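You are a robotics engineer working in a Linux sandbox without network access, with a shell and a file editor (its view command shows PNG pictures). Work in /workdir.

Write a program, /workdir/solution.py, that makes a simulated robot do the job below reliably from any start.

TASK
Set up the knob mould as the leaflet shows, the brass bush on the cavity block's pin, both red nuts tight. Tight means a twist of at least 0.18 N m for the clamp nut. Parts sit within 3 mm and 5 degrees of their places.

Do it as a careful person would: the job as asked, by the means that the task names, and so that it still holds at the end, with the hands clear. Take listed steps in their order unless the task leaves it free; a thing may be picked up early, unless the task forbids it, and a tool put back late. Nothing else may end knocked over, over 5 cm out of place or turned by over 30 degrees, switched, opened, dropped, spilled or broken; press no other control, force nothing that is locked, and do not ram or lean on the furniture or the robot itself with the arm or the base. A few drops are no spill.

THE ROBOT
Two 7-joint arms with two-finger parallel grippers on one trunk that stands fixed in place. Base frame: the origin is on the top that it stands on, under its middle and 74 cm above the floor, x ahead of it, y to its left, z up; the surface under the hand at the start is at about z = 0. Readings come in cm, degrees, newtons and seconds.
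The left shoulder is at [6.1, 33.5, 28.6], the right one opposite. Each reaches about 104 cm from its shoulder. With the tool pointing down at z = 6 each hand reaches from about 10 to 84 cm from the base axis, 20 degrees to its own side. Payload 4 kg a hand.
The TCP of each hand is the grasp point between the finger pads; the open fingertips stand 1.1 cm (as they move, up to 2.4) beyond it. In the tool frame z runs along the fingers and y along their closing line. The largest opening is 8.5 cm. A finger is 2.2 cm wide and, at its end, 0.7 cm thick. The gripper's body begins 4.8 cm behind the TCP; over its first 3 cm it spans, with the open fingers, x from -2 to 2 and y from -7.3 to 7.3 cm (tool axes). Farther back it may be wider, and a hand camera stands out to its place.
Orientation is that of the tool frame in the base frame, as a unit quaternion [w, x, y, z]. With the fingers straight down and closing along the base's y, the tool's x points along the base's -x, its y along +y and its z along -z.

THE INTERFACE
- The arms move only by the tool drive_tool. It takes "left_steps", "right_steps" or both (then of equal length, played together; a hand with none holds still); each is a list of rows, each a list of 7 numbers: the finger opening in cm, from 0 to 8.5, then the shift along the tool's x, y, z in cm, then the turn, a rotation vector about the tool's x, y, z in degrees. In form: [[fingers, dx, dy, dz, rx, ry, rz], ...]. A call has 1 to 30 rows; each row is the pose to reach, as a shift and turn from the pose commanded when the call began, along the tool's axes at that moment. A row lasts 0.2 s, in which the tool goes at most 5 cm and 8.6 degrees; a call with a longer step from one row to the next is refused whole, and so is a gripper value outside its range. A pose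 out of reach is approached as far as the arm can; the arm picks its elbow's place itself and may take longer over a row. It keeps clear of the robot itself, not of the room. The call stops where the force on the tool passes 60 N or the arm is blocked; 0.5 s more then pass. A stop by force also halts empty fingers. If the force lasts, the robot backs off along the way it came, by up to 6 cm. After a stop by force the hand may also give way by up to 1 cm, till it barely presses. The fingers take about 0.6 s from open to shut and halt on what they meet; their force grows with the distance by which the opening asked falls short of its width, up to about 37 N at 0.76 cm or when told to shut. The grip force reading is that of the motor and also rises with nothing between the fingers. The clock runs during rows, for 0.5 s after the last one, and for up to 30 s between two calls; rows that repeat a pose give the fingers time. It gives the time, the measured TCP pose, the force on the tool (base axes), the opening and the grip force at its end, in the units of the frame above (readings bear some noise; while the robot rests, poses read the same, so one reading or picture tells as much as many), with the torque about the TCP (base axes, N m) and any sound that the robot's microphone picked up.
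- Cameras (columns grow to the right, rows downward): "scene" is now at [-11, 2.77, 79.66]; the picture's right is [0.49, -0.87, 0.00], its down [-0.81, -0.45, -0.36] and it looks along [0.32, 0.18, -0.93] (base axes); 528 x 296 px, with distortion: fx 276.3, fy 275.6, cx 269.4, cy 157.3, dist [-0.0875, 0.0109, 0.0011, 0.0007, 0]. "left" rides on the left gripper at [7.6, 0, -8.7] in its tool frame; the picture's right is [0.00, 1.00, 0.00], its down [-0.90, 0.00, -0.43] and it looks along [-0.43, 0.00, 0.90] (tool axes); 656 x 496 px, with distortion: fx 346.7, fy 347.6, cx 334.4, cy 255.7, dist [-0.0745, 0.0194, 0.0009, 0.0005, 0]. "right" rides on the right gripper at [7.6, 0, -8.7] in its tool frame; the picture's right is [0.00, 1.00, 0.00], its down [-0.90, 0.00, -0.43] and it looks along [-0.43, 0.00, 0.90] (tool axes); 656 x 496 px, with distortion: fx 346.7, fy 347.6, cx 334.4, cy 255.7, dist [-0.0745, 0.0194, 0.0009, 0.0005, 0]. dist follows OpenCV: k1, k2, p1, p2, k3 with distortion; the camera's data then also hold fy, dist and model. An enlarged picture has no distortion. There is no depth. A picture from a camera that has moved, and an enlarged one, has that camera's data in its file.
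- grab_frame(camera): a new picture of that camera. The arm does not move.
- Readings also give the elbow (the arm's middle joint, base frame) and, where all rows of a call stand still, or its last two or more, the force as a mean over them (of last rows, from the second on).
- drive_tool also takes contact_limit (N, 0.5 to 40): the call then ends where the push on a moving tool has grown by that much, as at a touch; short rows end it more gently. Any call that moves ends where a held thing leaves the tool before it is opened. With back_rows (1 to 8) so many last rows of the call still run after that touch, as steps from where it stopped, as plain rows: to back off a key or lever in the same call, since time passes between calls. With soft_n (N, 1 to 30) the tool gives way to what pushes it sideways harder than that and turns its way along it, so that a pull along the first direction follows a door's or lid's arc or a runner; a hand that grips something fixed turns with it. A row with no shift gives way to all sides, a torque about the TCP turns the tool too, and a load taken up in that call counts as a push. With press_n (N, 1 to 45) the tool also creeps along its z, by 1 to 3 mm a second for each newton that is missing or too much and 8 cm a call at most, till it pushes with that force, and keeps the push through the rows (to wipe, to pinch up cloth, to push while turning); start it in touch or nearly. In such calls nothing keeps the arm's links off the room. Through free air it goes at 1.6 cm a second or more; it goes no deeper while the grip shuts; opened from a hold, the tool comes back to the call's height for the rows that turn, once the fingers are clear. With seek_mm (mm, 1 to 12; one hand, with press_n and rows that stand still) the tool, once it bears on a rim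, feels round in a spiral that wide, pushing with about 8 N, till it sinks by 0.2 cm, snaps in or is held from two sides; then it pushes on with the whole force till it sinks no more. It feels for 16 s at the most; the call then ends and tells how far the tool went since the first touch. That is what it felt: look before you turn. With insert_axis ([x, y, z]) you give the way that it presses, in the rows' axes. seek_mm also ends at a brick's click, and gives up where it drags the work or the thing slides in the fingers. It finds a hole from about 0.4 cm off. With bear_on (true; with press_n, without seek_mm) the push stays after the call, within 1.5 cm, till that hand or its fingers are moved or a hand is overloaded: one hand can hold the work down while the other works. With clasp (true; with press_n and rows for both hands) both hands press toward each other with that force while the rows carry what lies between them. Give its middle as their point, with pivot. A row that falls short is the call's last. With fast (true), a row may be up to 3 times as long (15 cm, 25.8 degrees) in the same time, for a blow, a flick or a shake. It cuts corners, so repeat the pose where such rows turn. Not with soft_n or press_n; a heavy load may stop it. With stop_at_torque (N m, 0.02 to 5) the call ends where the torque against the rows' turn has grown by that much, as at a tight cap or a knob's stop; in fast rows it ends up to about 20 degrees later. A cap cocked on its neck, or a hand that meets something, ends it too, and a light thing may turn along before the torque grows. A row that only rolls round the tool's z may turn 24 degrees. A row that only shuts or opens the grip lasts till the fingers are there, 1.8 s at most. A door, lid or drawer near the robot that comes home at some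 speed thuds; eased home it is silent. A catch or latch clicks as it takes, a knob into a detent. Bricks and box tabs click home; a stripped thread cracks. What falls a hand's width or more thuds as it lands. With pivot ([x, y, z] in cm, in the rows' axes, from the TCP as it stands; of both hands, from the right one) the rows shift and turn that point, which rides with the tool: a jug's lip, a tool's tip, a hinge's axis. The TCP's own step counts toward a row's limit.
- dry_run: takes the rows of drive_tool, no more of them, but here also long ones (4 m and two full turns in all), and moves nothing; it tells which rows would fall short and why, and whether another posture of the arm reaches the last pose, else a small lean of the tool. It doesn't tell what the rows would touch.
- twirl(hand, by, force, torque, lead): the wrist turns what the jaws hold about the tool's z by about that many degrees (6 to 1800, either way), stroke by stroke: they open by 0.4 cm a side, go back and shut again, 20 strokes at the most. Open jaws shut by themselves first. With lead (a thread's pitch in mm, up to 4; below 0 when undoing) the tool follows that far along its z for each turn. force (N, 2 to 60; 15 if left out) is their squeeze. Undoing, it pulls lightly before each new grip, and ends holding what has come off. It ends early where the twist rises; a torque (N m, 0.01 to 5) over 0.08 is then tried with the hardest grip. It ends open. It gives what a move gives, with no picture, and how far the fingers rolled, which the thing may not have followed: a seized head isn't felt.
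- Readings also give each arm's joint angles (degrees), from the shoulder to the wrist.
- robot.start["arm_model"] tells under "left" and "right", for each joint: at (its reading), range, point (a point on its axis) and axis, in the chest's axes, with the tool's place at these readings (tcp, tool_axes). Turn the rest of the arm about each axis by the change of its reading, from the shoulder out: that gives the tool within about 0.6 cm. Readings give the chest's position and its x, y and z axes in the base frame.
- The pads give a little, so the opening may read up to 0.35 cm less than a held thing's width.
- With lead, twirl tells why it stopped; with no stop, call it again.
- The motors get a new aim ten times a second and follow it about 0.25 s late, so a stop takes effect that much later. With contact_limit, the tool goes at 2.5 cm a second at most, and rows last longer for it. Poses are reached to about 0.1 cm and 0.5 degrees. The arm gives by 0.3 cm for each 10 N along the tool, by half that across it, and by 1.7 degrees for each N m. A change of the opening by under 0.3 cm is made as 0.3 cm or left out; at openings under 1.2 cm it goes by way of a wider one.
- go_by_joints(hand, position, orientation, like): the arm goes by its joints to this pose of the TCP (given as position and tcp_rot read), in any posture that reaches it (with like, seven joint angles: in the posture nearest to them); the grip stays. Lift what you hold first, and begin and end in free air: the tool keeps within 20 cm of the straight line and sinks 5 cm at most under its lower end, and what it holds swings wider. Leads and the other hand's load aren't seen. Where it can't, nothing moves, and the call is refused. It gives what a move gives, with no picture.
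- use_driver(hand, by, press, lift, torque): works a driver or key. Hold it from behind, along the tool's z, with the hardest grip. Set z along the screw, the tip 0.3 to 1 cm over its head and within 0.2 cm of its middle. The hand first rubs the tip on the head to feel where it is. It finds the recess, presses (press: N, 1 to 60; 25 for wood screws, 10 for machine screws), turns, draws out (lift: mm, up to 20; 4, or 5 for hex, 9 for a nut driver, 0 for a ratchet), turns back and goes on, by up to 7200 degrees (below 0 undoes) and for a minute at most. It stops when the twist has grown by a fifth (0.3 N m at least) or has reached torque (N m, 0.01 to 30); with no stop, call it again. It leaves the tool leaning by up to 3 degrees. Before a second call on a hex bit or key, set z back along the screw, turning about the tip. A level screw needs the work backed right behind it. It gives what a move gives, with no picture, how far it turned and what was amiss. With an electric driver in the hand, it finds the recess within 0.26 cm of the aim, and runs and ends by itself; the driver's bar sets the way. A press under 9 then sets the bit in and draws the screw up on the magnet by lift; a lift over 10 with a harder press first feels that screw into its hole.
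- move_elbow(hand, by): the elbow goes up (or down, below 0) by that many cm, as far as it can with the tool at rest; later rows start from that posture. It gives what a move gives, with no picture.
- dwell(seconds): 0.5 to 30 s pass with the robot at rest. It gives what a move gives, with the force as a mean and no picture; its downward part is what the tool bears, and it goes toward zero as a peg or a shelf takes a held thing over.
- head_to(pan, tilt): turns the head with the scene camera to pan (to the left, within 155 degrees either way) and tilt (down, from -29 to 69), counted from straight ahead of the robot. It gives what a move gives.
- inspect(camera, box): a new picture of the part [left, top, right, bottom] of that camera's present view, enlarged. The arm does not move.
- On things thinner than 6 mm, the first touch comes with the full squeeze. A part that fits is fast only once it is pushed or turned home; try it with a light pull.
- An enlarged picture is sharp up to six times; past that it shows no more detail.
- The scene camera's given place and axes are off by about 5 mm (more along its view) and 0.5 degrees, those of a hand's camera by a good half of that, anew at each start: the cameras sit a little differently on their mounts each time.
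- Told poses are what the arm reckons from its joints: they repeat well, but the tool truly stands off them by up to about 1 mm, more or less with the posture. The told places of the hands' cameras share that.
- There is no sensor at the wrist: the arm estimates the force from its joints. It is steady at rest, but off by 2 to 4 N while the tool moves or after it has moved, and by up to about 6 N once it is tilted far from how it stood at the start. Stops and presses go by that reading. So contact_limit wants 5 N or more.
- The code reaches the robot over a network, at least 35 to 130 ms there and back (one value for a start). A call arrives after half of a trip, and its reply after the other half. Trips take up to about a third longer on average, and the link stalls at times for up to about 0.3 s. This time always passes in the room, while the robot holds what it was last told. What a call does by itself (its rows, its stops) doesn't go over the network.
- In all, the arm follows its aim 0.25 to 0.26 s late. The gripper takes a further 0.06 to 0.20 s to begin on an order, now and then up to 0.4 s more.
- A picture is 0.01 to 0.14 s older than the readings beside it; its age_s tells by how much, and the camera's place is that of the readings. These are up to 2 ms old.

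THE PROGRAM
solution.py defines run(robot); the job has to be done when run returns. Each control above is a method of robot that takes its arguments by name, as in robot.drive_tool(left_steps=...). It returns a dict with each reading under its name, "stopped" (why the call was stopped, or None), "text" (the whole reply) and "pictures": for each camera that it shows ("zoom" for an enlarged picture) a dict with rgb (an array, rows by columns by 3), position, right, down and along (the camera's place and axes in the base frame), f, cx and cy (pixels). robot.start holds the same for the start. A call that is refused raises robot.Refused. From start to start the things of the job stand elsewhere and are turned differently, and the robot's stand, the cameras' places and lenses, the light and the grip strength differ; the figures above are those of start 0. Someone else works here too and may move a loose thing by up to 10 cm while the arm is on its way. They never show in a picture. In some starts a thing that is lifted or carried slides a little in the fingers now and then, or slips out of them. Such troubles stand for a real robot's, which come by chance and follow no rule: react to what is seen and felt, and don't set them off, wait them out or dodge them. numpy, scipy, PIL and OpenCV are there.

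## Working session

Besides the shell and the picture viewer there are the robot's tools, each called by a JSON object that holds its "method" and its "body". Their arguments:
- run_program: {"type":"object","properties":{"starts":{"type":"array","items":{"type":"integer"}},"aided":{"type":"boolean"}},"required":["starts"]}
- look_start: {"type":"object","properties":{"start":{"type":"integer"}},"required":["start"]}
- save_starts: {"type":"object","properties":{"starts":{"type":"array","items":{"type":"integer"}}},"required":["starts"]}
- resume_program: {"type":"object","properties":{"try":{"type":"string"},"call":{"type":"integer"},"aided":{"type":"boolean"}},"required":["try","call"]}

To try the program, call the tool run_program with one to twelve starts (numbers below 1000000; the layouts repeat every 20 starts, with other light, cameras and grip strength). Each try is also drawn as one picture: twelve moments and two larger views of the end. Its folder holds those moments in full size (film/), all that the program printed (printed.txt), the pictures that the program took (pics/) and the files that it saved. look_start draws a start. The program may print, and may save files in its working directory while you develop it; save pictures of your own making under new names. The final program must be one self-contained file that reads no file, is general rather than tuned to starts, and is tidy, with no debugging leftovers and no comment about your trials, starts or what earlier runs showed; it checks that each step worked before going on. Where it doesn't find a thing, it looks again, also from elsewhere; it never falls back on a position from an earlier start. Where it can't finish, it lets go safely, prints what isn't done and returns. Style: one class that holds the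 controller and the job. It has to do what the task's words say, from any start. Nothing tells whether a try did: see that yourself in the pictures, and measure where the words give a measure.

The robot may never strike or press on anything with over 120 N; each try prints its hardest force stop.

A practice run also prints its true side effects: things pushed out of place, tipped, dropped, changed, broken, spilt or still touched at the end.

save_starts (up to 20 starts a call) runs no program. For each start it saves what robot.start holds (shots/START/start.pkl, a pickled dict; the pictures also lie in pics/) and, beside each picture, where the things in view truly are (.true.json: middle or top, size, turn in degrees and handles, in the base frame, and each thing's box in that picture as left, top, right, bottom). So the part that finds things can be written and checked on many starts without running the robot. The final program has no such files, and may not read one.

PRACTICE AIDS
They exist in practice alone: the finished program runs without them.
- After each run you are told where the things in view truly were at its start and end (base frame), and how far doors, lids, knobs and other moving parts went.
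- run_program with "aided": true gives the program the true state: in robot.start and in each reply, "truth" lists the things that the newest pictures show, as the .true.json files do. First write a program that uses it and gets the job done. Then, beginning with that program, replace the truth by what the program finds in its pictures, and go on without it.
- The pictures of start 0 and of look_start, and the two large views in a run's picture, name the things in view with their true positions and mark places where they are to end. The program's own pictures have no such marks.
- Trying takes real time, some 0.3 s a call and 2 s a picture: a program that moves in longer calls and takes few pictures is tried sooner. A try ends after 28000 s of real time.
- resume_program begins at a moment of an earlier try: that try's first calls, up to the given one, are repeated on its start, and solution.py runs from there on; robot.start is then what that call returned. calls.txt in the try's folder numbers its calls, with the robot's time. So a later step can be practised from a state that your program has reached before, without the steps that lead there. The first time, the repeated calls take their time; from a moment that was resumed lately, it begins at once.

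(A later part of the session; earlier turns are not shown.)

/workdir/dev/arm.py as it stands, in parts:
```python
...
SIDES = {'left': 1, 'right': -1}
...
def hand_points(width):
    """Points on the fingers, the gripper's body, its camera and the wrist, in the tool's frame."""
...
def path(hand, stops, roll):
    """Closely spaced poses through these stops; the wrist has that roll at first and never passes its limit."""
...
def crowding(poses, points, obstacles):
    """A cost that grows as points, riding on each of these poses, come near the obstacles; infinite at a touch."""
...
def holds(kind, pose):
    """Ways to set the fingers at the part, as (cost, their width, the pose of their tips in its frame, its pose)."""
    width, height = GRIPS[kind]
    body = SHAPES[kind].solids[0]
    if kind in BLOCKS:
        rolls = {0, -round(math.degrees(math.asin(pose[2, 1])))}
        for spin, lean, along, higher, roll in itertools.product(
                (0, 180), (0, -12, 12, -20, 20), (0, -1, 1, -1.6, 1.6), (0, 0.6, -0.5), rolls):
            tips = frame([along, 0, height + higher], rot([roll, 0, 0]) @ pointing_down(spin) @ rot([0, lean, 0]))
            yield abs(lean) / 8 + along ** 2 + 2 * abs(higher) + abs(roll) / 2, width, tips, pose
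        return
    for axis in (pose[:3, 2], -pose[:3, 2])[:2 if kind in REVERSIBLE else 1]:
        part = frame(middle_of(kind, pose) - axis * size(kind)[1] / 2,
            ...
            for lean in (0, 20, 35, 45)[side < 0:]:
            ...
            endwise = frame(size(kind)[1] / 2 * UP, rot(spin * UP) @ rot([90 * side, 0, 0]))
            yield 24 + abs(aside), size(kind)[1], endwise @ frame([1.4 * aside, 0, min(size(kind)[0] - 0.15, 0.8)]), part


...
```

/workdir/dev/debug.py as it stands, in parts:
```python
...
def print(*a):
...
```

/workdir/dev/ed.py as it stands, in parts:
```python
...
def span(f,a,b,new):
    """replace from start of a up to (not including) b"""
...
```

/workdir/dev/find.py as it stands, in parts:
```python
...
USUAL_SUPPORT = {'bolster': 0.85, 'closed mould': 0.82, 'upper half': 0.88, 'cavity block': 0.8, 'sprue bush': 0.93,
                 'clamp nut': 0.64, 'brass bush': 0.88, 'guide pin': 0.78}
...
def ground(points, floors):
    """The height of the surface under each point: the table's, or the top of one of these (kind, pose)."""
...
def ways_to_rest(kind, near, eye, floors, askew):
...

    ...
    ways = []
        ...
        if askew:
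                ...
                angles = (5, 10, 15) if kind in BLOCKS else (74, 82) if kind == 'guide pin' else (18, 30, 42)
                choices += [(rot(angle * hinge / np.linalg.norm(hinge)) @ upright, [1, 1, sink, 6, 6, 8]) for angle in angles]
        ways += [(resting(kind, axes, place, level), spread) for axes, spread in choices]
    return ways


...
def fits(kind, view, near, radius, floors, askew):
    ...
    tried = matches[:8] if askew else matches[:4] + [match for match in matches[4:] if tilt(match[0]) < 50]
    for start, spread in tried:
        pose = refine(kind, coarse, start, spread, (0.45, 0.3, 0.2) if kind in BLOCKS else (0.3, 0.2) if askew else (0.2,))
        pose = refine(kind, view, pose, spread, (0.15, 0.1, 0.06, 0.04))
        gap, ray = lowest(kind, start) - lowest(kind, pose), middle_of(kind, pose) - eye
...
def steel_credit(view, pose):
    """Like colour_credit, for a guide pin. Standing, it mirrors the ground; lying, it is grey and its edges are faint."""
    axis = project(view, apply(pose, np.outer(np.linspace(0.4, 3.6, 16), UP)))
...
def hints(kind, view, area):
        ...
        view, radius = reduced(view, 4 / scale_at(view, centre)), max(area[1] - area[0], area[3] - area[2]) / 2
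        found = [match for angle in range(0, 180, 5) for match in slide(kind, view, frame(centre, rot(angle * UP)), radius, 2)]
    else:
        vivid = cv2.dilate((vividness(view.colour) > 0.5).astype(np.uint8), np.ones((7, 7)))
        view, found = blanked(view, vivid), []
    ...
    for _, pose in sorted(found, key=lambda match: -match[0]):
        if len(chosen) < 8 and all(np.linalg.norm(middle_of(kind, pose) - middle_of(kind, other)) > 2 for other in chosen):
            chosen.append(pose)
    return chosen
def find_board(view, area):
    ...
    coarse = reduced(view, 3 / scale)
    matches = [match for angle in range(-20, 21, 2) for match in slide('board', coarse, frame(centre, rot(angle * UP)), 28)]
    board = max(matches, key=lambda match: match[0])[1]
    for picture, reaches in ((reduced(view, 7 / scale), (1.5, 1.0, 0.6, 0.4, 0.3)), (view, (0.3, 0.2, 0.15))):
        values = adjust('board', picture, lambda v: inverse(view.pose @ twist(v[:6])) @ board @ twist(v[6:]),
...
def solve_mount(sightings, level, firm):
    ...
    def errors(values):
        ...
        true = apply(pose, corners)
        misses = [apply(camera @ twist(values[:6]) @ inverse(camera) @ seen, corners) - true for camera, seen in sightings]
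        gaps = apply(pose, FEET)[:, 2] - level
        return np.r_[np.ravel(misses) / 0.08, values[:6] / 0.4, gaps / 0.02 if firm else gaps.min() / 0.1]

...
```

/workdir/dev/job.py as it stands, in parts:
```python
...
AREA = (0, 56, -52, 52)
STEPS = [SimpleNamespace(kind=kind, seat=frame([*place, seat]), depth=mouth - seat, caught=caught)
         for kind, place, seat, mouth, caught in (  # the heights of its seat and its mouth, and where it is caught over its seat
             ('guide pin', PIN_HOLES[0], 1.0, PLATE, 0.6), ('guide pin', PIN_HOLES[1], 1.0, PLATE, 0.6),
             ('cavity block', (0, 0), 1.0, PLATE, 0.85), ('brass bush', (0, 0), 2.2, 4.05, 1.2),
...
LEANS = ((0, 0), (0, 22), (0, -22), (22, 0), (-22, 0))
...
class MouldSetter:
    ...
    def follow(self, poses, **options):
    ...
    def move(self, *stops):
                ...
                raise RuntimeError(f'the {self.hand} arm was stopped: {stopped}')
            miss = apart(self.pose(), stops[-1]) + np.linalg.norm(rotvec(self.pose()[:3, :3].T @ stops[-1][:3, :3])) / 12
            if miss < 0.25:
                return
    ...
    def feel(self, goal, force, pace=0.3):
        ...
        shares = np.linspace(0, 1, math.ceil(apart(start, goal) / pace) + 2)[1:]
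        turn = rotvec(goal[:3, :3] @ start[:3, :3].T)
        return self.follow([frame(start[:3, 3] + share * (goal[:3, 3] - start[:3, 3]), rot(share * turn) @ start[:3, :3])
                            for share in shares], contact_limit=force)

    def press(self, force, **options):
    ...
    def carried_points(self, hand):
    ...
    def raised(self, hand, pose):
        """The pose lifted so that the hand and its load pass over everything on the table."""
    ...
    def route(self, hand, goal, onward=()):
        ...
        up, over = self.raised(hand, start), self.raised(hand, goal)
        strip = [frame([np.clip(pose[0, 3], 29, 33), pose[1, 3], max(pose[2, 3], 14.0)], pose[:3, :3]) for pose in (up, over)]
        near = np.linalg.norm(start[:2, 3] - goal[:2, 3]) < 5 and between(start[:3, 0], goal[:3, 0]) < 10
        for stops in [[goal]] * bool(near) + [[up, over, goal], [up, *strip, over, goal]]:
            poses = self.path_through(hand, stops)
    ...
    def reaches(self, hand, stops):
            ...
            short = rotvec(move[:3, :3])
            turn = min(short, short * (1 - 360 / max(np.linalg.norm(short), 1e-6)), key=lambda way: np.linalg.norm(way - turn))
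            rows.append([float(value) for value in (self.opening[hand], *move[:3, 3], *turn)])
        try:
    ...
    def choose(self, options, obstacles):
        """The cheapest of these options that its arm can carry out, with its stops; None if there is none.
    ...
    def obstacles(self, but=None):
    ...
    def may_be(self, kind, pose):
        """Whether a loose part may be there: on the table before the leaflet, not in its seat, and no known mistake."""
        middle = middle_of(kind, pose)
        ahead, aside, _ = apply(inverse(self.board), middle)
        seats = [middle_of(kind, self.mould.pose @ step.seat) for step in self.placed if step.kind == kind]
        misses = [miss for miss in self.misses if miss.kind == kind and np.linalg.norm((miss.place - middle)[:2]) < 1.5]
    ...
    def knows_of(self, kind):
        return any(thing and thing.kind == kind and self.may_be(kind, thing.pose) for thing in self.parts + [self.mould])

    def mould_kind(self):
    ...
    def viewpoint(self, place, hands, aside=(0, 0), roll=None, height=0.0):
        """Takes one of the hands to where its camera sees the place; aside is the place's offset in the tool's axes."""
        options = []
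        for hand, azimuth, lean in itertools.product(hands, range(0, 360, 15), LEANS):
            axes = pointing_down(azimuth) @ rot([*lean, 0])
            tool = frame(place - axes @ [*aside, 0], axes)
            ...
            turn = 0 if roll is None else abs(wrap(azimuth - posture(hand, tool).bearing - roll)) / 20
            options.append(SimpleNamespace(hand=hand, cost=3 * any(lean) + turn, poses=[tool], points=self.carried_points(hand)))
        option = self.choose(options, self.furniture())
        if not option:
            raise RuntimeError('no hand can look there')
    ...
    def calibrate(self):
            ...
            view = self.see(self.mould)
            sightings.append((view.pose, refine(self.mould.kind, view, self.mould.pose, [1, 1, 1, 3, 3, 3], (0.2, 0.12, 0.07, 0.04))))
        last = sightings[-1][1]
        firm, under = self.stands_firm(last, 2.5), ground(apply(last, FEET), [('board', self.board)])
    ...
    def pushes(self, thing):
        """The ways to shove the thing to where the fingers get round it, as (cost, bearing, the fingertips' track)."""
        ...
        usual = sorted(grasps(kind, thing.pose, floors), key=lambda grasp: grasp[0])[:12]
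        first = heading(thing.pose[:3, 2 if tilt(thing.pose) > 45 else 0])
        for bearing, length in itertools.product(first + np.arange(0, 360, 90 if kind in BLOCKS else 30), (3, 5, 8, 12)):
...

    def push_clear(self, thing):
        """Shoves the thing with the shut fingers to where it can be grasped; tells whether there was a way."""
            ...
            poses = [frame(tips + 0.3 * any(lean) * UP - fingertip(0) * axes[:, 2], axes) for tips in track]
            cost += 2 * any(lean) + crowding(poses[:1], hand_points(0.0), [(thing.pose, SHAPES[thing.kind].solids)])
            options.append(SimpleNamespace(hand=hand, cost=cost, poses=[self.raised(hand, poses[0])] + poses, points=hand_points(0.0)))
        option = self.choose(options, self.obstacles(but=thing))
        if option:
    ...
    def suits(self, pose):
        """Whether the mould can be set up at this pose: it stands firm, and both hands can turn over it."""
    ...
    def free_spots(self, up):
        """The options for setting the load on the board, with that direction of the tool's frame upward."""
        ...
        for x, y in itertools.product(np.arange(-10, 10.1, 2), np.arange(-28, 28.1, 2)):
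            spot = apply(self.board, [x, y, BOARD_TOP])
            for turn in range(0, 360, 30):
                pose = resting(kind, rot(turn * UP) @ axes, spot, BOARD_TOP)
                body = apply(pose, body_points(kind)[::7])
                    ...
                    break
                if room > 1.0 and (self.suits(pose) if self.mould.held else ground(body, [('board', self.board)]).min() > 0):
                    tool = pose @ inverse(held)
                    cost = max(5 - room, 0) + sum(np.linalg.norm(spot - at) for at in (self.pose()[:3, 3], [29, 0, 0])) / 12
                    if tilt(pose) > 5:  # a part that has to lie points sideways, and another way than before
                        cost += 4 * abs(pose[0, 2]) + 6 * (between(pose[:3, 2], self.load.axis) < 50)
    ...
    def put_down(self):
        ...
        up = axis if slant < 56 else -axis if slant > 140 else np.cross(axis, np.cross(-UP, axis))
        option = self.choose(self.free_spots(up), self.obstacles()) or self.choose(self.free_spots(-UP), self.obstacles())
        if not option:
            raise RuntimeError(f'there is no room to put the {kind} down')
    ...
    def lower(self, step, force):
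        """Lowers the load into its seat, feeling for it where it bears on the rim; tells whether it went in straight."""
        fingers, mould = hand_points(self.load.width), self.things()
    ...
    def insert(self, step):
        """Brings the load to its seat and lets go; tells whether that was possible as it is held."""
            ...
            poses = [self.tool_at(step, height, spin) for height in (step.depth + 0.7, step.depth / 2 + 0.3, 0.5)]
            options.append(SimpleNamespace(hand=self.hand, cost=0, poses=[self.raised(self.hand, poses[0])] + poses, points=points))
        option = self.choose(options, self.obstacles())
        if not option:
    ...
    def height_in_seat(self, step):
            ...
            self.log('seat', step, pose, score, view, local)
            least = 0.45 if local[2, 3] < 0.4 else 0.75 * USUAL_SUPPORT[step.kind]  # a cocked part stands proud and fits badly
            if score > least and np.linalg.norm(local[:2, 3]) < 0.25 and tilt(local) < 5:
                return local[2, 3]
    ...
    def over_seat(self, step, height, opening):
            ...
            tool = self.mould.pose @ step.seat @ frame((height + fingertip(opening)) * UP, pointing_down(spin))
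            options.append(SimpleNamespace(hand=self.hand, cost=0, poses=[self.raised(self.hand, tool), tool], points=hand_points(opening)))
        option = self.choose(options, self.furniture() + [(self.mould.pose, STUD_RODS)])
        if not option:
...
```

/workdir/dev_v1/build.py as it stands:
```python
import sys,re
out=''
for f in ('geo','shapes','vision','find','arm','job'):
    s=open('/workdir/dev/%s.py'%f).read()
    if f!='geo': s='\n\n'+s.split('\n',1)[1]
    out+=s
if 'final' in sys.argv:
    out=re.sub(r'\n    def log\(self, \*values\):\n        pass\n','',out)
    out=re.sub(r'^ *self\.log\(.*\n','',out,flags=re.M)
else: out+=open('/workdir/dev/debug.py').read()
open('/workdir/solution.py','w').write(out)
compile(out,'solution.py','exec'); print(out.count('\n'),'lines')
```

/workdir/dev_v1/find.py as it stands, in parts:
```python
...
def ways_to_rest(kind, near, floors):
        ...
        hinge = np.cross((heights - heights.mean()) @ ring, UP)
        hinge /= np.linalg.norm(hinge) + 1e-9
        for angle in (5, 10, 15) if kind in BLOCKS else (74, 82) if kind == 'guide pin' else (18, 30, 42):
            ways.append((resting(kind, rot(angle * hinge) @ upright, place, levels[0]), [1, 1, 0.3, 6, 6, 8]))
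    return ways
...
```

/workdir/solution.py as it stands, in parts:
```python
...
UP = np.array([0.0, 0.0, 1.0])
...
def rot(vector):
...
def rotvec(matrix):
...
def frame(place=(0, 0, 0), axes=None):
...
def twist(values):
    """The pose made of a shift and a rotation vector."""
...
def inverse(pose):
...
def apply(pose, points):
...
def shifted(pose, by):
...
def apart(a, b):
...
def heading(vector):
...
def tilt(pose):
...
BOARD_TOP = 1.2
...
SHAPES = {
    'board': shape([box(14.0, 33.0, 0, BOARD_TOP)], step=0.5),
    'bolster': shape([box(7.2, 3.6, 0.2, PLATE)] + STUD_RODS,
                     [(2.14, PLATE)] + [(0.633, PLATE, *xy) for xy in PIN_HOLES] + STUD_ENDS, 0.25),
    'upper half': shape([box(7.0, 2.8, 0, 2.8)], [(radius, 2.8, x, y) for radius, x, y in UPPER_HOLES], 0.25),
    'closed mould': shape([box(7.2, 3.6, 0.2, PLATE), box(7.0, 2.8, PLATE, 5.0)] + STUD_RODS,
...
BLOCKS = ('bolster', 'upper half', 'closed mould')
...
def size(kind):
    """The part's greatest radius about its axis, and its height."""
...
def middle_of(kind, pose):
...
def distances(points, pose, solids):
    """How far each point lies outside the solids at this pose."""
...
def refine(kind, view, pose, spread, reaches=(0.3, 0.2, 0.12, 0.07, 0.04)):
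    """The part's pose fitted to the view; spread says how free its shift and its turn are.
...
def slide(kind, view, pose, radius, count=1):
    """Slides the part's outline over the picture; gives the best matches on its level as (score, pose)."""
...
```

```bash
cd /workdir; python3 - <<'E'
import sys; sys.path.insert(0,'dev'); from ed import *
F='find.py'
sub(F,'''                choices += [(rot(angle * hinge / np.linalg.norm(hinge)) @ upright, [1, 1, sink, 6, 6, 8]) for angle in angles]
''','''                hinge /= np.linalg.norm(hinge)
                choices += [(rot(angle * hinge) @ upright, [1, 1, sink, 6, 6, 8]) for angle in angles]
''')
sub(F,'''    for start, spread in tried:
        pose = refine(kind, coarse, start, spread, (0.45, 0.3, 0.2) if kind in BLOCKS else (0.3, 0.2) if askew else (0.2,))
''','''    reaches = (0.45, 0.3, 0.2) if kind in BLOCKS else (0.3, 0.2) if askew else (0.2,)
    for start, spread in tried:
        pose = refine(kind, coarse, start, spread, reaches)
''')
sub(F,'''"""Like colour_credit, for a guide pin. Standing, it mirrors the ground; lying, it is grey and its edges are faint."""''',
'''"""Like colour_credit, for a guide pin. Standing, it mirrors the ground; lying, it is grey with faint edges."""''')
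sub(F,'''        found = [match for angle in range(0, 180, 5) for match in slide(kind, view, frame(centre, rot(angle * UP)), radius, 2)]
''','''        found = [match for angle in range(0, 180, 5)
                 for match in slide(kind, view, frame(centre, rot(angle * UP)), radius, 2)]
''')
sub(F,'''        if len(chosen) < 8 and all(np.linalg.norm(middle_of(kind, pose) - middle_of(kind, other)) > 2 for other in chosen):
''','''        middle = middle_of(kind, pose)
        if len(chosen) < 8 and all(np.linalg.norm(middle - middle_of(kind, other)) > 2 for other in chosen):
''')
sub(F,'''    matches = [match for angle in range(-20, 21, 2) for match in slide('board', coarse, frame(centre, rot(angle * UP)), 28)]
''','''    matches = [match for angle in range(-20, 21, 2)
               for match in slide('board', coarse, frame(centre, rot(angle * UP)), 28)]
''')
sub(F,'''        misses = [apply(camera @ twist(values[:6]) @ inverse(camera) @ seen, corners) - true for camera, seen in sightings]
''','''        misses = [apply(camera @ twist(values[:6]) @ inverse(camera) @ seen, corners) - true
                  for camera, seen in sightings]
''')
sub('arm.py','''            yield 24 + abs(aside), size(kind)[1], endwise @ frame([1.4 * aside, 0, min(size(kind)[0] - 0.15, 0.8)]), part
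''','''            tips = endwise @ frame([1.4 * aside, 0, min(size(kind)[0] - 0.15, 0.8)])
            yield 24 + abs(aside), size(kind)[1], tips, part
''')
J='job.py'
sub(J,'''STEPS = [SimpleNamespace(kind=kind, seat=frame([*place, seat]), depth=mouth - seat, caught=caught)
         for kind, place, seat, mouth, caught in (  # the heights of its seat and its mouth, and where it is caught over its seat
''','''# Each part with its place on the bolster, the heights of its seat and of the seat's mouth,
# and the height over its seat below which it has been caught.
STEPS = [SimpleNamespace(kind=kind, seat=frame([*place, seat]), depth=mouth - seat, caught=caught)
         for kind, place, seat, mouth, caught in (
''')
sub(J,'''            miss = apart(self.pose(), stops[-1]) + np.linalg.norm(rotvec(self.pose()[:3, :3].T @ stops[-1][:3, :3])) / 12
''','''            turn = rotvec(self.pose()[:3, :3].T @ stops[-1][:3, :3])
            miss = apart(self.pose(), stops[-1]) + np.linalg.norm(turn) / 12
''')
sub(J,'''        turn = rotvec(goal[:3, :3] @ start[:3, :3].T)
        return self.follow([frame(start[:3, 3] + share * (goal[:3, 3] - start[:3, 3]), rot(share * turn) @ start[:3, :3])
                            for share in shares], contact_limit=force)
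''','''        way, turn = goal[:3, 3] - start[:3, 3], rotvec(goal[:3, :3] @ start[:3, :3].T)
        poses = [frame(start[:3, 3] + share * way, rot(share * turn) @ start[:3, :3]) for share in shares]
        return self.follow(poses, contact_limit=force)
''')
sub(J,'''        strip = [frame([np.clip(pose[0, 3], 29, 33), pose[1, 3], max(pose[2, 3], 14.0)], pose[:3, :3]) for pose in (up, over)]
''','''        strip = [frame([np.clip(pose[0, 3], 29, 33), pose[1, 3], max(pose[2, 3], 14.0)], pose[:3, :3])
                 for pose in (up, over)]
''')
sub(J,'''            turn = min(short, short * (1 - 360 / max(np.linalg.norm(short), 1e-6)), key=lambda way: np.linalg.norm(way - turn))
''','''            long = short * (1 - 360 / max(np.linalg.norm(short), 1e-6))
            turn = short if np.linalg.norm(short - turn) <= np.linalg.norm(long - turn) else long
''')
sub(J,'''        return any(thing and thing.kind == kind and self.may_be(kind, thing.pose) for thing in self.parts + [self.mould])
''','''        things = self.parts + [self.mould]
        return any(thing and thing.kind == kind and self.may_be(kind, thing.pose) for thing in things)
''')
sub(J,'''            options.append(SimpleNamespace(hand=hand, cost=3 * any(lean) + turn, poses=[tool], points=self.carried_points(hand)))
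''','''            options.append(SimpleNamespace(hand=hand, cost=3 * any(lean) + turn, poses=[tool],
                                           points=self.carried_points(hand)))
''')
sub(J,'''            sightings.append((view.pose, refine(self.mould.kind, view, self.mould.pose, [1, 1, 1, 3, 3, 3], (0.2, 0.12, 0.07, 0.04))))
''','''            seen = refine(self.mould.kind, view, self.mould.pose, [1, 1, 1, 3, 3, 3], (0.2, 0.12, 0.07, 0.04))
            sightings.append((view.pose, seen))
''')
span(J,"        first = heading(thing.pose[:3, 2 if tilt","    def push_clear",
'''        bearings = heading(thing.pose[:3, 2 if tilt(thing.pose) > 45 else 0]) + np.arange(0, 360, 30)
        for bearing, length in itertools.product(bearings[::3] if kind in BLOCKS else bearings, (3, 5, 8, 12)):
            way = rot(bearing * UP)[:, 0]
            sweep = body + np.outer(np.linspace(0, length, 12), way)[:, None]
            room = np.min([distances(sweep, *obstacle).min(1) for obstacle in obstacles], axis=0)
            line = apply(thing.pose, SHAPES[kind].solids[0].middle) - np.outer(np.arange(0, 10, 0.1), way)
            behind = line[distances(line, thing.pose, SHAPES[kind].solids) < 2.0][-1]
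            track = behind + np.outer(np.linspace(0, length + 1, 6), way)
            under = ground(track[:, None] + 1.4 * np.r_[np.eye(3), -np.eye(3)], floors).max()
            track[:, 2] = max(line[0, 2] - 0.6, under + 0.3)
            if usual and room.min() > min(room[0], 0.2) - 0.3 and track[0, 2] < body[:, 2].max() - 0.5:
                left = min(crowding([shifted(tool, length * way)], hand_points(min(width + 1.2, 8.5)), obstacles)
                           for _, width, tool, _ in usual)
                yield length / 2 + left, bearing, track

''')
sub(J,'''        options = []
        for (cost, bearing, track), hand, spin, lean in itertools.product(self.pushes(thing), SIDES, range(0, 360, 90), LEANS):
''','''        pushes, points, options = self.pushes(thing), hand_points(0.0), []
        for (cost, bearing, track), hand, spin, lean in itertools.product(pushes, SIDES, range(0, 360, 90), LEANS):
''')
sub(J,'''crowding(poses[:1], hand_points(0.0), [(thing.pose''','''crowding(poses[:1], points, [(thing.pose''')
sub(J,'''            options.append(SimpleNamespace(hand=hand, cost=cost, poses=[self.raised(hand, poses[0])] + poses, points=hand_points(0.0)))
''','''            poses.insert(0, self.raised(hand, poses[0]))
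            options.append(SimpleNamespace(hand=hand, cost=cost, poses=poses, points=points))
''')
sub(J,'''                if room > 1.0 and (self.suits(pose) if self.mould.held else ground(body, [('board', self.board)]).min() > 0):
                    tool = pose @ inverse(held)
                    cost = max(5 - room, 0) + sum(np.linalg.norm(spot - at) for at in (self.pose()[:3, 3], [29, 0, 0])) / 12
''','''                firm = self.suits(pose) if self.mould.held else ground(body, [('board', self.board)]).min() > 0
                if room > 1.0 and firm:
                    tool = pose @ inverse(held)
                    cost = max(5 - room, 0) + remote / 12
''')
sub(J,'''            spot = apply(self.board, [x, y, BOARD_TOP])
            for turn in range(0, 360, 30):''','''            spot = apply(self.board, [x, y, BOARD_TOP])
            remote = np.linalg.norm(spot - self.pose()[:3, 3]) + np.linalg.norm(spot - [29, 0, 0])
            for turn in range(0, 360, 30):''')
sub(J,'''        option = self.choose(self.free_spots(up), self.obstacles()) or self.choose(self.free_spots(-UP), self.obstacles())
''','''        obstacles = self.obstacles()
        option = self.choose(self.free_spots(up), obstacles) or self.choose(self.free_spots(-UP), obstacles)
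''')
sub(J,'''"""Lowers the load into its seat, feeling for it where it bears on the rim; tells whether it went in straight."""''',
'''"""Lowers the load into its seat, feeling round if it bears on the rim; tells whether it went in straight."""''')
sub(J,'''            options.append(SimpleNamespace(hand=self.hand, cost=0, poses=[self.raised(self.hand, poses[0])] + poses, points=points))
''','''            poses.insert(0, self.raised(self.hand, poses[0]))
            options.append(SimpleNamespace(hand=self.hand, cost=0, poses=poses, points=points))
''')
sub(J,'''            least = 0.45 if local[2, 3] < 0.4 else 0.75 * USUAL_SUPPORT[step.kind]  # a cocked part stands proud and fits badly
''','''            least = 0.45 if local[2, 3] < 0.4 else 0.75 * USUAL_SUPPORT[step.kind]  # a cocked part fits badly
''')
sub(J,'''            options.append(SimpleNamespace(hand=self.hand, cost=0, poses=[self.raised(self.hand, tool), tool], points=hand_points(opening)))
''','''            poses = [self.raised(self.hand, tool), tool]
            options.append(SimpleNamespace(hand=self.hand, cost=0, poses=poses, points=hand_points(opening)))
''')
E
python3 dev/build.py final; awk 'length>120{print FNR": "$0}' solution.py
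python3 - <<'E'
import ast,re,collections
s=open('/workdir/solution.py').read(); t=ast.parse(s)
names=collections.Counter()
for n in ast.walk(t):
    if isinstance(n,ast.Name) and isinstance(n.ctx,ast.Load): names[n.id]+=1
    if isinstance(n,ast.Attribute) and isinstance(n.ctx,ast.Load): names[n.attr]+=1
for n in ast.walk(t):
    if isinstance(n,ast.FunctionDef):
        if not names[n.name]: print('unused def',n.name)
        loads={m.id for m in ast.walk(n) if isinstance(m,ast.Name) and isinstance(m.ctx,ast.Load)}
        for m in ast.walk(n):
            if isinstance(m,ast.Name) and isinstance(m.ctx,ast.Store) and m.id not in loads and m.id!='_': print('unused local',n.name,m.id)
        for a in n.args.args:
            if a.arg not in loads and a.arg!='self': print('unused arg',n.name,a.arg)
for n in t.body:
    if isinstance(n,ast.Assign) and not names[n.targets[0].id]: print('unused const',n.targets[0].id)
    if isinstance(n,(ast.Import,ast.ImportFrom)):
        for a in n.names:
            if not names[(a.asname or a.name)]: print('unused import',a.name)
for n in ast.walk(t):
    if isinstance(n,ast.Attribute) and isinstance(n.ctx,ast.Store) and not names[n.attr]: print('unused attr',n.attr)
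E
grep -n "self.log\|truth\|open(" solution.py | head
```

```text
1707 lines
unused def __init__
```

{"method": "run_program", "body": {"starts": [71,72,73,75,76,77,78,79,80,84,90,94]}}

```text
start 71: the program ran to its end; ended at 827 s after 415 calls; force stops 0; side effects: none; picture: runs/031_start71/film.png
truly, at the start (base frame, cm): mould bolster middle [18.5, 0.3, 4.0], turned 120.0 degrees; guide pin middle [21.1, -15.4, 2.0], turned -99.0 degrees; guide pin middle [28.8, 4.2, 3.2], turned -179.0 degrees; cavity block middle [30.1, -1.9, 2.7], turned -166.0 degrees; brass bush middle [20.0, -19.5, 0.8], turned -105.0 degrees; upper mould half middle [40.6, 18.8, 2.6], turned 27.0 degrees; sprue bush middle [39.7, -19.5, 2.2], turned 9.0 degrees; clamp nut middle [35.5, -11.3, 1.9], turned 120.0 degrees; clamp nut middle [44.6, 2.5, 1.9], turned 159.0 degrees; microfibre cloth middle [35.8, -46.3, 2.0], its own corners [[34.6, -44.8, 0.1], [30.3, -53.2, 0.1], [43.0, -47.7, 0.1], [42.3, -36.0, 0.1]], 22% lying open; leaflet middle [62.2, -0.2, 13.3], turned -88.0 degrees; mould kit board middle [35.9, 1.0, 1.2], turned -90.0 degrees; printed vase middle [83.0, -7.6, 45.3], turned -75.0 degrees
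truly, at the end (base frame, cm): mould bolster middle [36.1, 6.9, 4.6], turned 150.0 degrees; guide pin middle [39.9, 6.7, 4.2], turned -83.0 degrees; guide pin middle [32.3, 7.2, 4.2], turned -119.0 degrees; cavity block middle [36.1, 7.0, 3.7], turned -118.0 degrees; upper mould half middle [36.1, 7.0, 4.8], turned -30.0 degrees; sprue bush middle [36.1, 7.0, 6.4], turned 61.0 degrees; clamp nut middle [31.3, 9.8, 6.9], turned 91.0 degrees; clamp nut middle [40.9, 4.1, 6.9], turned 134.0 degrees; microfibre cloth middle [35.8, -46.3, 2.0], its own corners [[34.6, -44.8, 0.1], [30.3, -53.2, 0.1], [43.0, -47.7, 0.1], [42.3, -36.0, 0.1]], 22% lying open
The guide pin is in place.
The guide pin is in place.
The cavity block is in place.
The brass bush is in place.
The upper half is in place.
Setback: the sprue bush has slipped from the fingers.
The sprue bush is in place.
The clamp nut is in place.
The clamp nut is in place.
The clamp nut is in place.
The mould is set up.

start 72: the program ran to its end; ended at 853 s after 414 calls; force stops 0; side effects: none; picture: runs/031_start72/film.png
truly, at the start (base frame, cm): mould bolster middle [18.2, -3.8, 4.1], turned -162.0 degrees; cavity block middle [24.8, -17.0, 2.7], turned 69.0 degrees; brass bush middle [19.8, -13.5, 0.8], turned 169.0 degrees; upper mould half middle [35.8, 27.8, 2.6], turned 103.0 degrees; sprue bush middle [39.5, -17.6, 2.2], turned 101.0 degrees; clamp nut middle [40.5, -8.1, 1.9], turned 77.0 degrees; clamp nut middle [44.4, 12.0, 1.9], turned 115.0 degrees; leaflet middle [62.1, 1.6, 13.3], turned -90.0 degrees; mould kit board middle [35.9, 1.0, 1.2], turned -90.0 degrees; microfibre cloth middle [35.8, -46.3, 2.0], its own corners [[34.6, -44.8, 0.1], [30.3, -53.2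, 0.1], [43.0, -47.7, 0.1], [42.3, -36.0, 0.1]], 22% lying open
truly, at the end (base frame, cm): mould bolster middle [30.0, -1.1, 4.6], turned -162.0 degrees; guide pin middle [32.7, 1.6, 4.2], turned 56.0 degrees; guide pin middle [27.3, -3.7, 4.2], turned 95.0 degrees; cavity block middle [30.0, -1.0, 3.7], turned 76.0 degrees; upper mould half middle [30.0, -1.0, 4.8], turned -162.0 degrees; sprue bush middle [30.0, -1.0, 6.4], turned 104.0 degrees; clamp nut middle [35.3, 0.7, 6.9], turned 45.0 degrees; clamp nut middle [24.6, -2.8, 6.9], turned 82.0 degrees; microfibre cloth middle [35.8, -46.3, 2.0], its own corners [[34.6, -44.8, 0.1], [30.3, -53.2, 0.1], [43.0, -47.7, 0.1], [42.3, -36.0, 0.1]], 22% lying open
The guide pin is in place.
The guide pin is in place.
Setback: the cavity block has slipped from the fingers.
The cavity block is in place.
The brass bush is in place.
The upper half is in place.
The sprue bush is in place.
The clamp nut is in place.
The clamp nut is in place.
The clamp nut is in place.
The mould is set up.

start 73: the program ran to its end; ended at 901 s after 460 calls; force stops 0; side effects: none; picture: runs/031_start73/film.png
truly, at the start (base frame, cm): mould bolster middle [14.3, -16.6, 4.1], turned -1.0 degrees; guide pin middle [18.8, -31.0, 3.2], turned 166.0 degrees; cavity block middle [13.5, 5.5, 1.5], turned -58.0 degrees; brass bush middle [25.1, -4.2, 2.0], turned 23.0 degrees; upper mould half middle [28.7, 14.5, 2.6], turned -132.0 degrees; sprue bush middle [35.5, -25.6, 2.2], turned 46.0 degrees; clamp nut middle [28.2, -18.0, 1.9], turned -80.0 degrees; clamp nut middle [43.9, -13.2, 1.9], turned -168.0 degrees; microfibre cloth middle [30.8, -56.3, 2.0], its own corners [[29.6, -54.8, 0.1], [25.3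, -63.2, 0.1], [38.0, -57.7, 0.1], [37.3, -46.0, 0.1]], 22% lying open; leaflet middle [57.5, -10.4, 13.3], turned -90.0 degrees; mould kit board middle [31.9, -11.9, 1.2], turned -90.0 degrees
truly, at the end (base frame, cm): mould bolster middle [35.7, -5.7, 4.6], turned 59.0 degrees; guide pin middle [35.4, -9.5, 4.2], turned 89.0 degrees; upper mould half middle [35.7, -5.7, 4.8], turned -121.0 degrees; sprue bush middle [35.7, -5.7, 6.4], turned 45.0 degrees; clamp nut middle [38.5, -0.9, 6.9], turned -112.0 degrees; clamp nut middle [32.8, -10.5, 6.9], turned 128.0 degrees; microfibre cloth middle [30.8, -56.3, 2.0], its own corners [[29.6, -54.8, 0.1], [25.3, -63.2, 0.1], [38.0, -57.7, 0.1], [37.3, -46.0, 0.1]], 22% lying open
Setback: the guide pin is not where it was seen.
The guide pin is in place.
The guide pin is in place.
The cavity block is in place.
The brass bush is in place.
Setback: the upper half is not where it was seen.
The upper half is in place.
The sprue bush is in place.
The clamp nut is in place.
The clamp nut is in place.
The clamp nut is in place.
The mould is set up.

start 75: the program ran to its end; ended at 739 s after 339 calls; force stops 0; side effects: none; picture: runs/031_start75/film.png
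truly, at the start (base frame, cm): mould bolster middle [28.3, 1.2, 4.6], turned 93.0 degrees; cavity block middle [25.5, -15.5, 2.7], turned 76.0 degrees; upper mould half middle [39.6, 18.8, 2.6], turned 27.0 degrees; sprue bush middle [33.0, -27.8, 2.2], turned 137.0 degrees; clamp nut middle [43.3, -13.8, 1.9], turned 124.0 degrees; clamp nut middle [37.8, -16.7, 1.9], turned 118.0 degrees; microfibre cloth middle [35.8, -51.3, 2.0], its own corners [[34.6, -49.8, 0.1], [30.3, -58.2, 0.1], [43.0, -52.7, 0.1], [42.3, -41.0, 0.1]], 22% lying open; leaflet middle [63.3, -3.0, 13.3], turned -91.0 degrees; mould kit board middle [35.9, -4.0, 1.2], turned -90.0 degrees; printed pot middle [83.0, -3.2, 42.8], turned -46.0 degrees; printed vase middle [83.0, -12.6, 45.3], turned -75.0 degrees
truly, at the end (base frame, cm): mould bolster middle [28.3, 1.2, 4.6], turned 93.0 degrees; guide pin middle [26.5, 4.5, 4.2], turned -158.0 degrees; guide pin middle [30.2, -2.2, 4.2], turned 39.0 degrees; upper mould half middle [28.4, 1.2, 4.8], turned -87.0 degrees; sprue bush middle [28.4, 1.2, 6.4], turned 140.0 degrees; clamp nut middle [28.6, -4.4, 6.9], turned 57.0 degrees; clamp nut middle [28.1, 6.8, 6.9], turned 88.0 degrees; microfibre cloth middle [35.8, -51.3, 2.0], its own corners [[34.6, -49.8, 0.1], [30.3, -58.2, 0.1], [43.0, -52.7, 0.1], [42.3, -41.0, 0.1]], 22% lying open
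The guide pin is in place.
The guide pin is in place.
The cavity block is in place.
The brass bush is in place.
The upper half is in place.
The sprue bush is in place.
The clamp nut is in place.
The clamp nut is in place.
The clamp nut is in place.
The mould is set up.

start 76: the program ran to its end; ended at 781 s after 377 calls; force stops 0; side effects: none; picture: runs/031_start76/film.png
truly, at the start (base frame, cm): mould bolster middle [14.3, 8.9, 4.1], turned -55.0 degrees; guide pin middle [25.8, 8.9, 3.2], turned 155.0 degrees; cavity block middle [19.5, -12.1, 2.7], turned 5.0 degrees; upper mould half middle [32.3, 21.8, 2.6], turned 95.0 degrees; sprue bush middle [38.5, -8.3, 2.2], turned 68.0 degrees; clamp nut middle [29.3, 4.9, 1.9], turned 40.0 degrees; clamp nut middle [35.1, 11.4, 1.9], turned 105.0 degrees; leaflet middle [56.8, 3.5, 13.3], turned -91.0 degrees; mould kit board middle [30.9, 6.0, 1.2], turned -90.0 degrees
truly, at the end (base frame, cm): mould bolster middle [24.6, -2.2, 4.6], turned -25.0 degrees; guide pin middle [20.8, -2.3, 4.2], turned 144.0 degrees; guide pin middle [28.4, -2.1, 4.2], turned 137.0 degrees; upper mould half middle [24.7, -2.2, 4.8], turned 155.0 degrees; sprue bush middle [24.7, -2.2, 6.4], turned 61.0 degrees; clamp nut middle [19.6, 0.1, 6.9], turned 19.0 degrees; clamp nut middle [29.7, -4.5, 6.9], turned 71.0 degrees; microfibre cloth middle [30.8, -41.3, 2.0], its own corners [[29.7, -39.8, 0.1], [25.3, -48.2, 0.1], [38.0, -42.7, 0.1], [37.3, -31.0, 0.1]], 22% lying open
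The guide pin is in place.
The guide pin is in place.
The cavity block is in place.
The brass bush is in place.
The upper half is in place.
The sprue bush is in place.
The clamp nut is in place.
The clamp nut is in place.
The clamp nut is in place.
The mould is set up.

start 77: the program ran to its end; ended at 980 s after 520 calls; force stops 0; side effects: none; picture: runs/031_start77/film.png
truly, at the start (base frame, cm): mould bolster middle [15.7, 15.3, 4.0], turned -52.0 degrees; guide pin middle [30.3, 11.9, 3.2], turned 12.0 degrees; cavity block middle [28.6, -4.3, 2.7], turned 25.0 degrees; upper mould half middle [35.8, 26.5, 2.6], turned -177.0 degrees; sprue bush middle [24.6, -28.5, 2.2], turned 122.0 degrees; clamp nut middle [33.5, 4.4, 1.9], turned -153.0 degrees; clamp nut middle [43.7, 6.9, 1.9], turned 155.0 degrees; leaflet middle [62.5, -2.1, 13.3], turned -88.0 degrees; mould kit board middle [35.9, 1.0, 1.2], turned -90.0 degrees
truly, at the end (base frame, cm): mould bolster middle [40.4, -8.5, 4.6], turned -83.0 degrees; guide pin middle [42.5, -11.7, 4.2], turned 98.0 degrees; guide pin middle [38.3, -5.3, 4.2], turned 107.0 degrees; upper mould half middle [40.4, -8.5, 4.8], turned 97.0 degrees; sprue bush middle [40.5, -8.5, 6.4], turned 176.0 degrees; clamp nut middle [41.1, -14.1, 6.9], turned 168.0 degrees; clamp nut middle [39.7, -3.0, 6.9], turned 90.0 degrees; microfibre cloth middle [35.8, -46.3, 2.0], its own corners [[34.7, -44.8, 0.1], [30.3, -53.2, 0.1], [43.1, -47.6, 0.1], [42.3, -35.9, 0.1]], 22% lying open
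The guide pin is in place.
The guide pin is in place.
The cavity block is in place.
The brass bush is in place.
Setback: the upper half has slipped from the fingers.
The upper half is in place.
Setback: the sprue bush has slipped from the fingers.
Setback: the sprue bush is not where it was seen.
The sprue bush is in place.
The clamp nut is in place.
The clamp nut is in place.
The clamp nut is in place.
The mould is set up.

start 78: the program ran to its end; ended at 818 s after 395 calls; force stops 0; side effects: none; picture: runs/031_start78/film.png
truly, at the start (base frame, cm): mould bolster middle [21.2, 3.4, 4.2], turned 105.0 degrees; guide pin middle [30.3, 23.3, 3.2], turned 43.0 degrees; cavity block middle [26.6, -11.8, 2.7], turned 135.0 degrees; brass bush middle [27.1, -18.2, 2.0], turned 40.0 degrees; upper mould half middle [44.4, 20.5, 2.6], turned -73.0 degrees; sprue bush middle [27.1, -24.5, 2.2], turned -19.0 degrees; clamp nut middle [35.7, 7.7, 1.9], turned 70.0 degrees; clamp nut middle [43.7, 1.4, 1.9], turned -15.0 degrees; microfibre cloth middle [35.8, -41.3, 2.0], its own corners [[34.7, -39.8, 0.1], [30.3, -48.2, 0.1], [43.0, -42.7, 0.1], [42.3, -31.0, 0.1]], 22% lying open; leaflet middle [63.2, 2.5, 13.3], turned -90.0 degrees; mould kit board middle [36.9, 5.2, 1.2], turned -90.0 degrees
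truly, at the end (base frame, cm): mould bolster middle [30.7, -1.0, 4.6], turned 135.0 degrees; guide pin middle [27.0, 0.3, 4.2], turned 21.0 degrees; guide pin middle [34.2, -2.2, 4.2], turned -98.0 degrees; cavity block middle [30.6, -1.0, 3.7], turned -175.0 degrees; brass bush middle [30.6, -0.9, 4.2], turned 33.0 degrees; upper mould half middle [30.6, -0.9, 4.8], turned -45.0 degrees; sprue bush middle [30.6, -1.0, 6.4], turned -18.0 degrees; clamp nut middle [34.6, -4.9, 6.9], turned 113.0 degrees; clamp nut middle [26.7, 3.0, 6.9], turned -29.0 degrees; microfibre cloth middle [35.8, -41.3, 2.0], its own corners [[34.7, -39.8, 0.1], [30.3, -48.2, 0.1], [43.0, -42.7, 0.1], [42.3, -31.0, 0.1]], 22% lying open
The guide pin is in place.
The guide pin is in place.
The cavity block is in place.
The brass bush is in place.
The upper half is in place.
The sprue bush is in place.
The clamp nut is in place.
The clamp nut is in place.
The clamp nut is in place.
The mould is set up.

start 79: the program ran to its end; ended at 855 s after 392 calls; force stops 0; side effects: none; picture: runs/031_start79/film.png
truly, at the start (base frame, cm): mould bolster middle [21.2, -1.8, 4.5], turned 2.0 degrees; cavity block middle [20.5, -16.1, 2.7], turned 88.0 degrees; upper mould half middle [32.6, 15.1, 2.6], turned 102.0 degrees; sprue bush middle [30.8, -33.7, 2.2], turned -129.0 degrees; clamp nut middle [36.9, -0.9, 1.9], turned -80.0 degrees; clamp nut middle [27.8, -20.1, 1.9], turned 75.0 degrees; microfibre cloth middle [30.8, -56.3, 2.0], its own corners [[29.6, -54.8, 0.1], [25.3, -63.2, 0.1], [38.0, -57.7, 0.1], [37.3, -46.0, 0.1]], 22% lying open; leaflet middle [58.0, -11.8, 13.3], turned -92.0 degrees; mould kit board middle [30.9, -9.0, 1.2], turned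 -90.0 degrees
truly, at the end (base frame, cm): mould bolster middle [30.6, -8.8, 4.6], turned -26.0 degrees; guide pin middle [34.4, -8.8, 4.2], turned 46.0 degrees; guide pin middle [26.8, -8.8, 4.2], turned 49.0 degrees; upper mould half middle [30.7, -8.8, 4.8], turned 154.0 degrees; sprue bush middle [30.6, -8.8, 6.4], turned -95.0 degrees; clamp nut middle [35.6, -11.3, 6.9], turned -127.0 degrees; clamp nut middle [25.6, -6.3, 6.9], turned 8.0 degrees; microfibre cloth middle [30.8, -56.3, 2.0], its own corners [[29.6, -54.8, 0.1], [25.3, -63.2, 0.1], [38.0, -57.7, 0.1], [37.3, -46.0, 0.1]], 22% lying open
The guide pin is in place.
The guide pin is in place.
Setback: the cavity block is not where it was seen.
The cavity block is in place.
The brass bush is in place.
The upper half is in place.
The sprue bush is in place.
The clamp nut is in place.
The clamp nut is in place.
The clamp nut is in place.
The mould is set up.

start 80: the program ran to its end; ended at 900 s after 486 calls; force stops 0; side effects: none; picture: runs/031_start80/film.png
truly, at the start (base frame, cm): mould bolster middle [25.0, 16.0, 4.6], turned -178.0 degrees; cavity block middle [15.2, -8.7, 2.1], turned -135.0 degrees; brass bush middle [15.3, 10.1, 0.8], turned -88.0 degrees; upper mould half middle [34.0, 27.9, 2.6], turned -18.0 degrees; sprue bush middle [30.8, -18.0, 2.2], turned -85.0 degrees; clamp nut middle [40.6, -0.2, 1.9], turned 144.0 degrees; clamp nut middle [36.8, 17.3, 1.9], turned -71.0 degrees; leaflet middle [57.7, 4.8, 13.3], turned -88.0 degrees; mould kit board middle [31.2, 8.2, 1.2], turned -91.0 degrees; microfibre cloth middle [30.8, -36.3, 2.0], its own corners [[29.7, -34.8, 0.1], [25.3, -43.2, 0.1], [38.0, -37.7, 0.1], [37.3, -26.0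, 0.1]], 22% lying open
truly, at the end (base frame, cm): mould bolster middle [25.1, 16.0, 4.6], turned -178.0 degrees; guide pin middle [28.4, 17.8, 4.2], turned 154.0 degrees; guide pin middle [21.7, 14.1, 4.2], turned 115.0 degrees; upper mould half middle [25.1, 15.9, 4.8], turned -178.0 degrees; sprue bush middle [25.1, 16.0, 6.4], turned -76.0 degrees; clamp nut middle [30.7, 16.2, 6.9], turned 107.0 degrees; clamp nut middle [19.5, 15.7, 6.9], turned -104.0 degrees; microfibre cloth middle [30.8, -36.3, 2.0], its own corners [[29.7, -34.8, 0.1], [25.3, -43.2, 0.1], [38.0, -37.7, 0.1], [37.3, -26.0, 0.1]], 22% lying open
The guide pin is in place.
The guide pin is in place.
The cavity block is in place.
The brass bush is in place.
The upper half is in place.
Setback: the sprue bush has slipped from the fingers.
The sprue bush is in place.
The clamp nut is in place.
The clamp nut is in place.
The clamp nut is in place.
The mould is set up.

start 84: the program ran to its end; ended at 797 s after 374 calls; force stops 0; side effects: none; picture: runs/031_start84/film.png
truly, at the start (base frame, cm): mould bolster middle [23.8, 9.8, 4.6], turned -88.0 degrees; cavity block middle [15.2, 9.2, 2.3], turned 96.0 degrees; upper mould half middle [34.9, 35.1, 2.6], turned -175.0 degrees; sprue bush middle [26.4, -17.1, 2.2], turned 41.0 degrees; clamp nut middle [28.8, -1.6, 1.9], turned 20.0 degrees; clamp nut middle [40.8, 17.5, 1.9], turned 10.0 degrees; leaflet middle [57.2, 7.5, 13.3], turned -89.0 degrees; mould kit board middle [30.3, 10.0, 1.2], turned -88.0 degrees; printed vase middle [78.0, -2.6, 45.3], turned -75.0 degrees; printed pot middle [78.0, 6.8, 42.8], turned -46.0 degrees; microfibre cloth middle [30.8, -41.3, 2.0], its own corners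 [[29.7, -39.8, 0.1], [25.3, -48.2, 0.1], [38.0, -42.7, 0.1], [37.3, -31.0, 0.1]], 22% lying open
truly, at the end (base frame, cm): mould bolster middle [23.8, 9.8, 4.6], turned -88.0 degrees; guide pin middle [22.0, 13.2, 4.2], turned -106.0 degrees; guide pin middle [25.6, 6.5, 4.2], turned -146.0 degrees; upper mould half middle [23.8, 9.8, 4.8], turned 92.0 degrees; sprue bush middle [23.8, 9.8, 6.4], turned 41.0 degrees; clamp nut middle [23.7, 15.4, 6.9], turned 5.0 degrees; clamp nut middle [24.0, 4.2, 6.9], turned 75.0 degrees; microfibre cloth middle [30.8, -41.3, 2.0], its own corners [[29.7, -39.8, 0.1], [25.3, -48.2, 0.1], [38.0, -42.7, 0.1], [37.3, -31.0, 0.1]], 22% lying open
The guide pin is in place.
The guide pin is in place.
The cavity block is in place.
Setback: the brass bush is not where it was seen.
The brass bush is in place.
The upper half is in place.
The sprue bush is in place.
The clamp nut is in place.
The clamp nut is in place.
The clamp nut is in place.
The mould is set up.

start 90: the program ran to its end; ended at 813 s after 386 calls; force stops 0; side effects: none; picture: runs/031_start90/film.png
truly, at the start (base frame, cm): mould bolster middle [14.0, -3.5, 4.2], turned 164.0 degrees; guide pin middle [21.3, 9.3, 3.2], turned -45.0 degrees; guide pin middle [12.3, 10.0, 2.0], turned 108.0 degrees; cavity block middle [23.4, -18.1, 2.7], turned -19.0 degrees; brass bush middle [18.7, -27.4, 2.0], turned 28.0 degrees; upper mould half middle [32.2, 5.0, 2.6], turned 16.0 degrees; sprue bush middle [22.9, -34.9, 2.2], turned -152.0 degrees; clamp nut middle [28.7, -10.5, 1.9], turned 14.0 degrees; clamp nut middle [36.3, -15.5, 1.9], turned 38.0 degrees; leaflet middle [58.2, 2.9, 13.3], turned -89.0 degrees; microfibre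 cloth middle [30.8, -51.3, 2.0], its own corners [[29.7, -49.8, 0.1], [25.3, -58.2, 0.1], [38.1, -52.6, 0.1], [37.3, -40.9, 0.1]], 22% lying open; mould kit board middle [30.3, -5.8, 1.2], turned -87.0 degrees
truly, at the end (base frame, cm): mould bolster middle [32.9, 18.6, 4.6], turned -166.0 degrees; guide pin middle [30.0, 16.2, 4.2], turned 14.0 degrees; guide pin middle [35.8, 21.1, 4.2], turned 107.0 degrees; upper mould half middle [32.9, 18.7, 4.8], turned 14.0 degrees; sprue bush middle [32.9, 18.6, 6.4], turned 162.0 degrees; clamp nut middle [27.5, 17.3, 6.9], turned 62.0 degrees; clamp nut middle [38.3, 20.0, 6.9], turned 19.0 degrees; microfibre cloth middle [30.8, -51.3, 2.0], its own corners [[29.7, -49.8, 0.1], [25.3, -58.2, 0.1], [38.1, -52.6, 0.1], [37.3, -40.9, 0.1]], 22% lying open
The guide pin is in place.
The guide pin is in place.
The cavity block is in place.
The brass bush is in place.
The upper half is in place.
The sprue bush is in place.
The clamp nut is in place.
The clamp nut is in place.
The clamp nut is in place.
The mould is set up.

start 94: the program ran to its end; ended at 877 s after 439 calls; force stops 0; side effects: none; picture: runs/031_start94/film.png
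truly, at the start (base frame, cm): mould bolster middle [11.2, 2.1, 4.3], turned 84.0 degrees; cavity block middle [17.2, -16.7, 2.7], turned -29.0 degrees; upper mould half middle [27.0, 15.8, 2.6], turned -119.0 degrees; sprue bush middle [27.0, -22.8, 2.2], turned 134.0 degrees; clamp nut middle [36.2, 9.9, 1.9], turned -27.0 degrees; clamp nut middle [32.5, -9.9, 1.9], turned 68.0 degrees; leaflet middle [52.3, -5.4, 13.3], turned -89.0 degrees; microfibre cloth middle [25.8, -46.3, 2.0], its own corners [[24.6, -44.8, 0.1], [20.3, -53.2, 0.1], [33.0, -47.7, 0.1], [32.3, -36.0, 0.1]], 22% lying open; mould kit board middle [25.9, 1.0, 1.2], turned -90.0 degrees
truly, at the end (base frame, cm): mould bolster middle [25.8, -2.9, 4.6], turned 23.0 degrees; guide pin middle [28.3, 0.0, 4.2], turned -53.0 degrees; guide pin middle [23.4, -5.8, 4.2], turned 117.0 degrees; cavity block middle [25.8, -2.8, 3.7], turned -50.0 degrees; upper mould half middle [25.8, -2.8, 4.8], turned -157.0 degrees; sprue bush middle [25.8, -2.9, 6.4], turned 142.0 degrees; clamp nut middle [20.7, -5.1, 6.9], turned -102.0 degrees; clamp nut middle [31.0, -0.6, 6.9], turned 100.0 degrees; microfibre cloth middle [25.8, -46.3, 2.0], its own corners [[24.6, -44.8, 0.1], [20.3, -53.2, 0.1], [33.0, -47.7, 0.1], [32.3, -36.0, 0.1]], 22% lying open
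The guide pin is in place.
The guide pin is in place.
The cavity block is in place.
The brass bush is in place.
The upper half is in place.
Setback: the sprue bush is not where it was seen.
The sprue bush is in place.
The clamp nut is in place.
The clamp nut is in place.
The clamp nut is in place.
The mould is set up.
```

```bash
cd /workdir; cp solution.py final_031.py; ls runs/031_start73 runs/031_start73/film; ls runs/031_start73/pics | wc -l; ls runs/031_start73/pics | tail -8
```

```text
runs/031_start73:
calls.txt
film
film.png
pics
printed.txt
solution.py

runs/031_start73/film:
00_0s.png
01_25s.png
02_73s.png
03_99s.png
04_127s.png
05_160s.png
06_227s.png
07_284s.png
08_344s.png
09_431s.png
10_751s.png
11_901s.png
244
476_zoom.json
476_zoom.png
490_zoom.json
490_zoom.png
493_zoom.json
493_zoom.png
502_zoom.json
502_zoom.png
```

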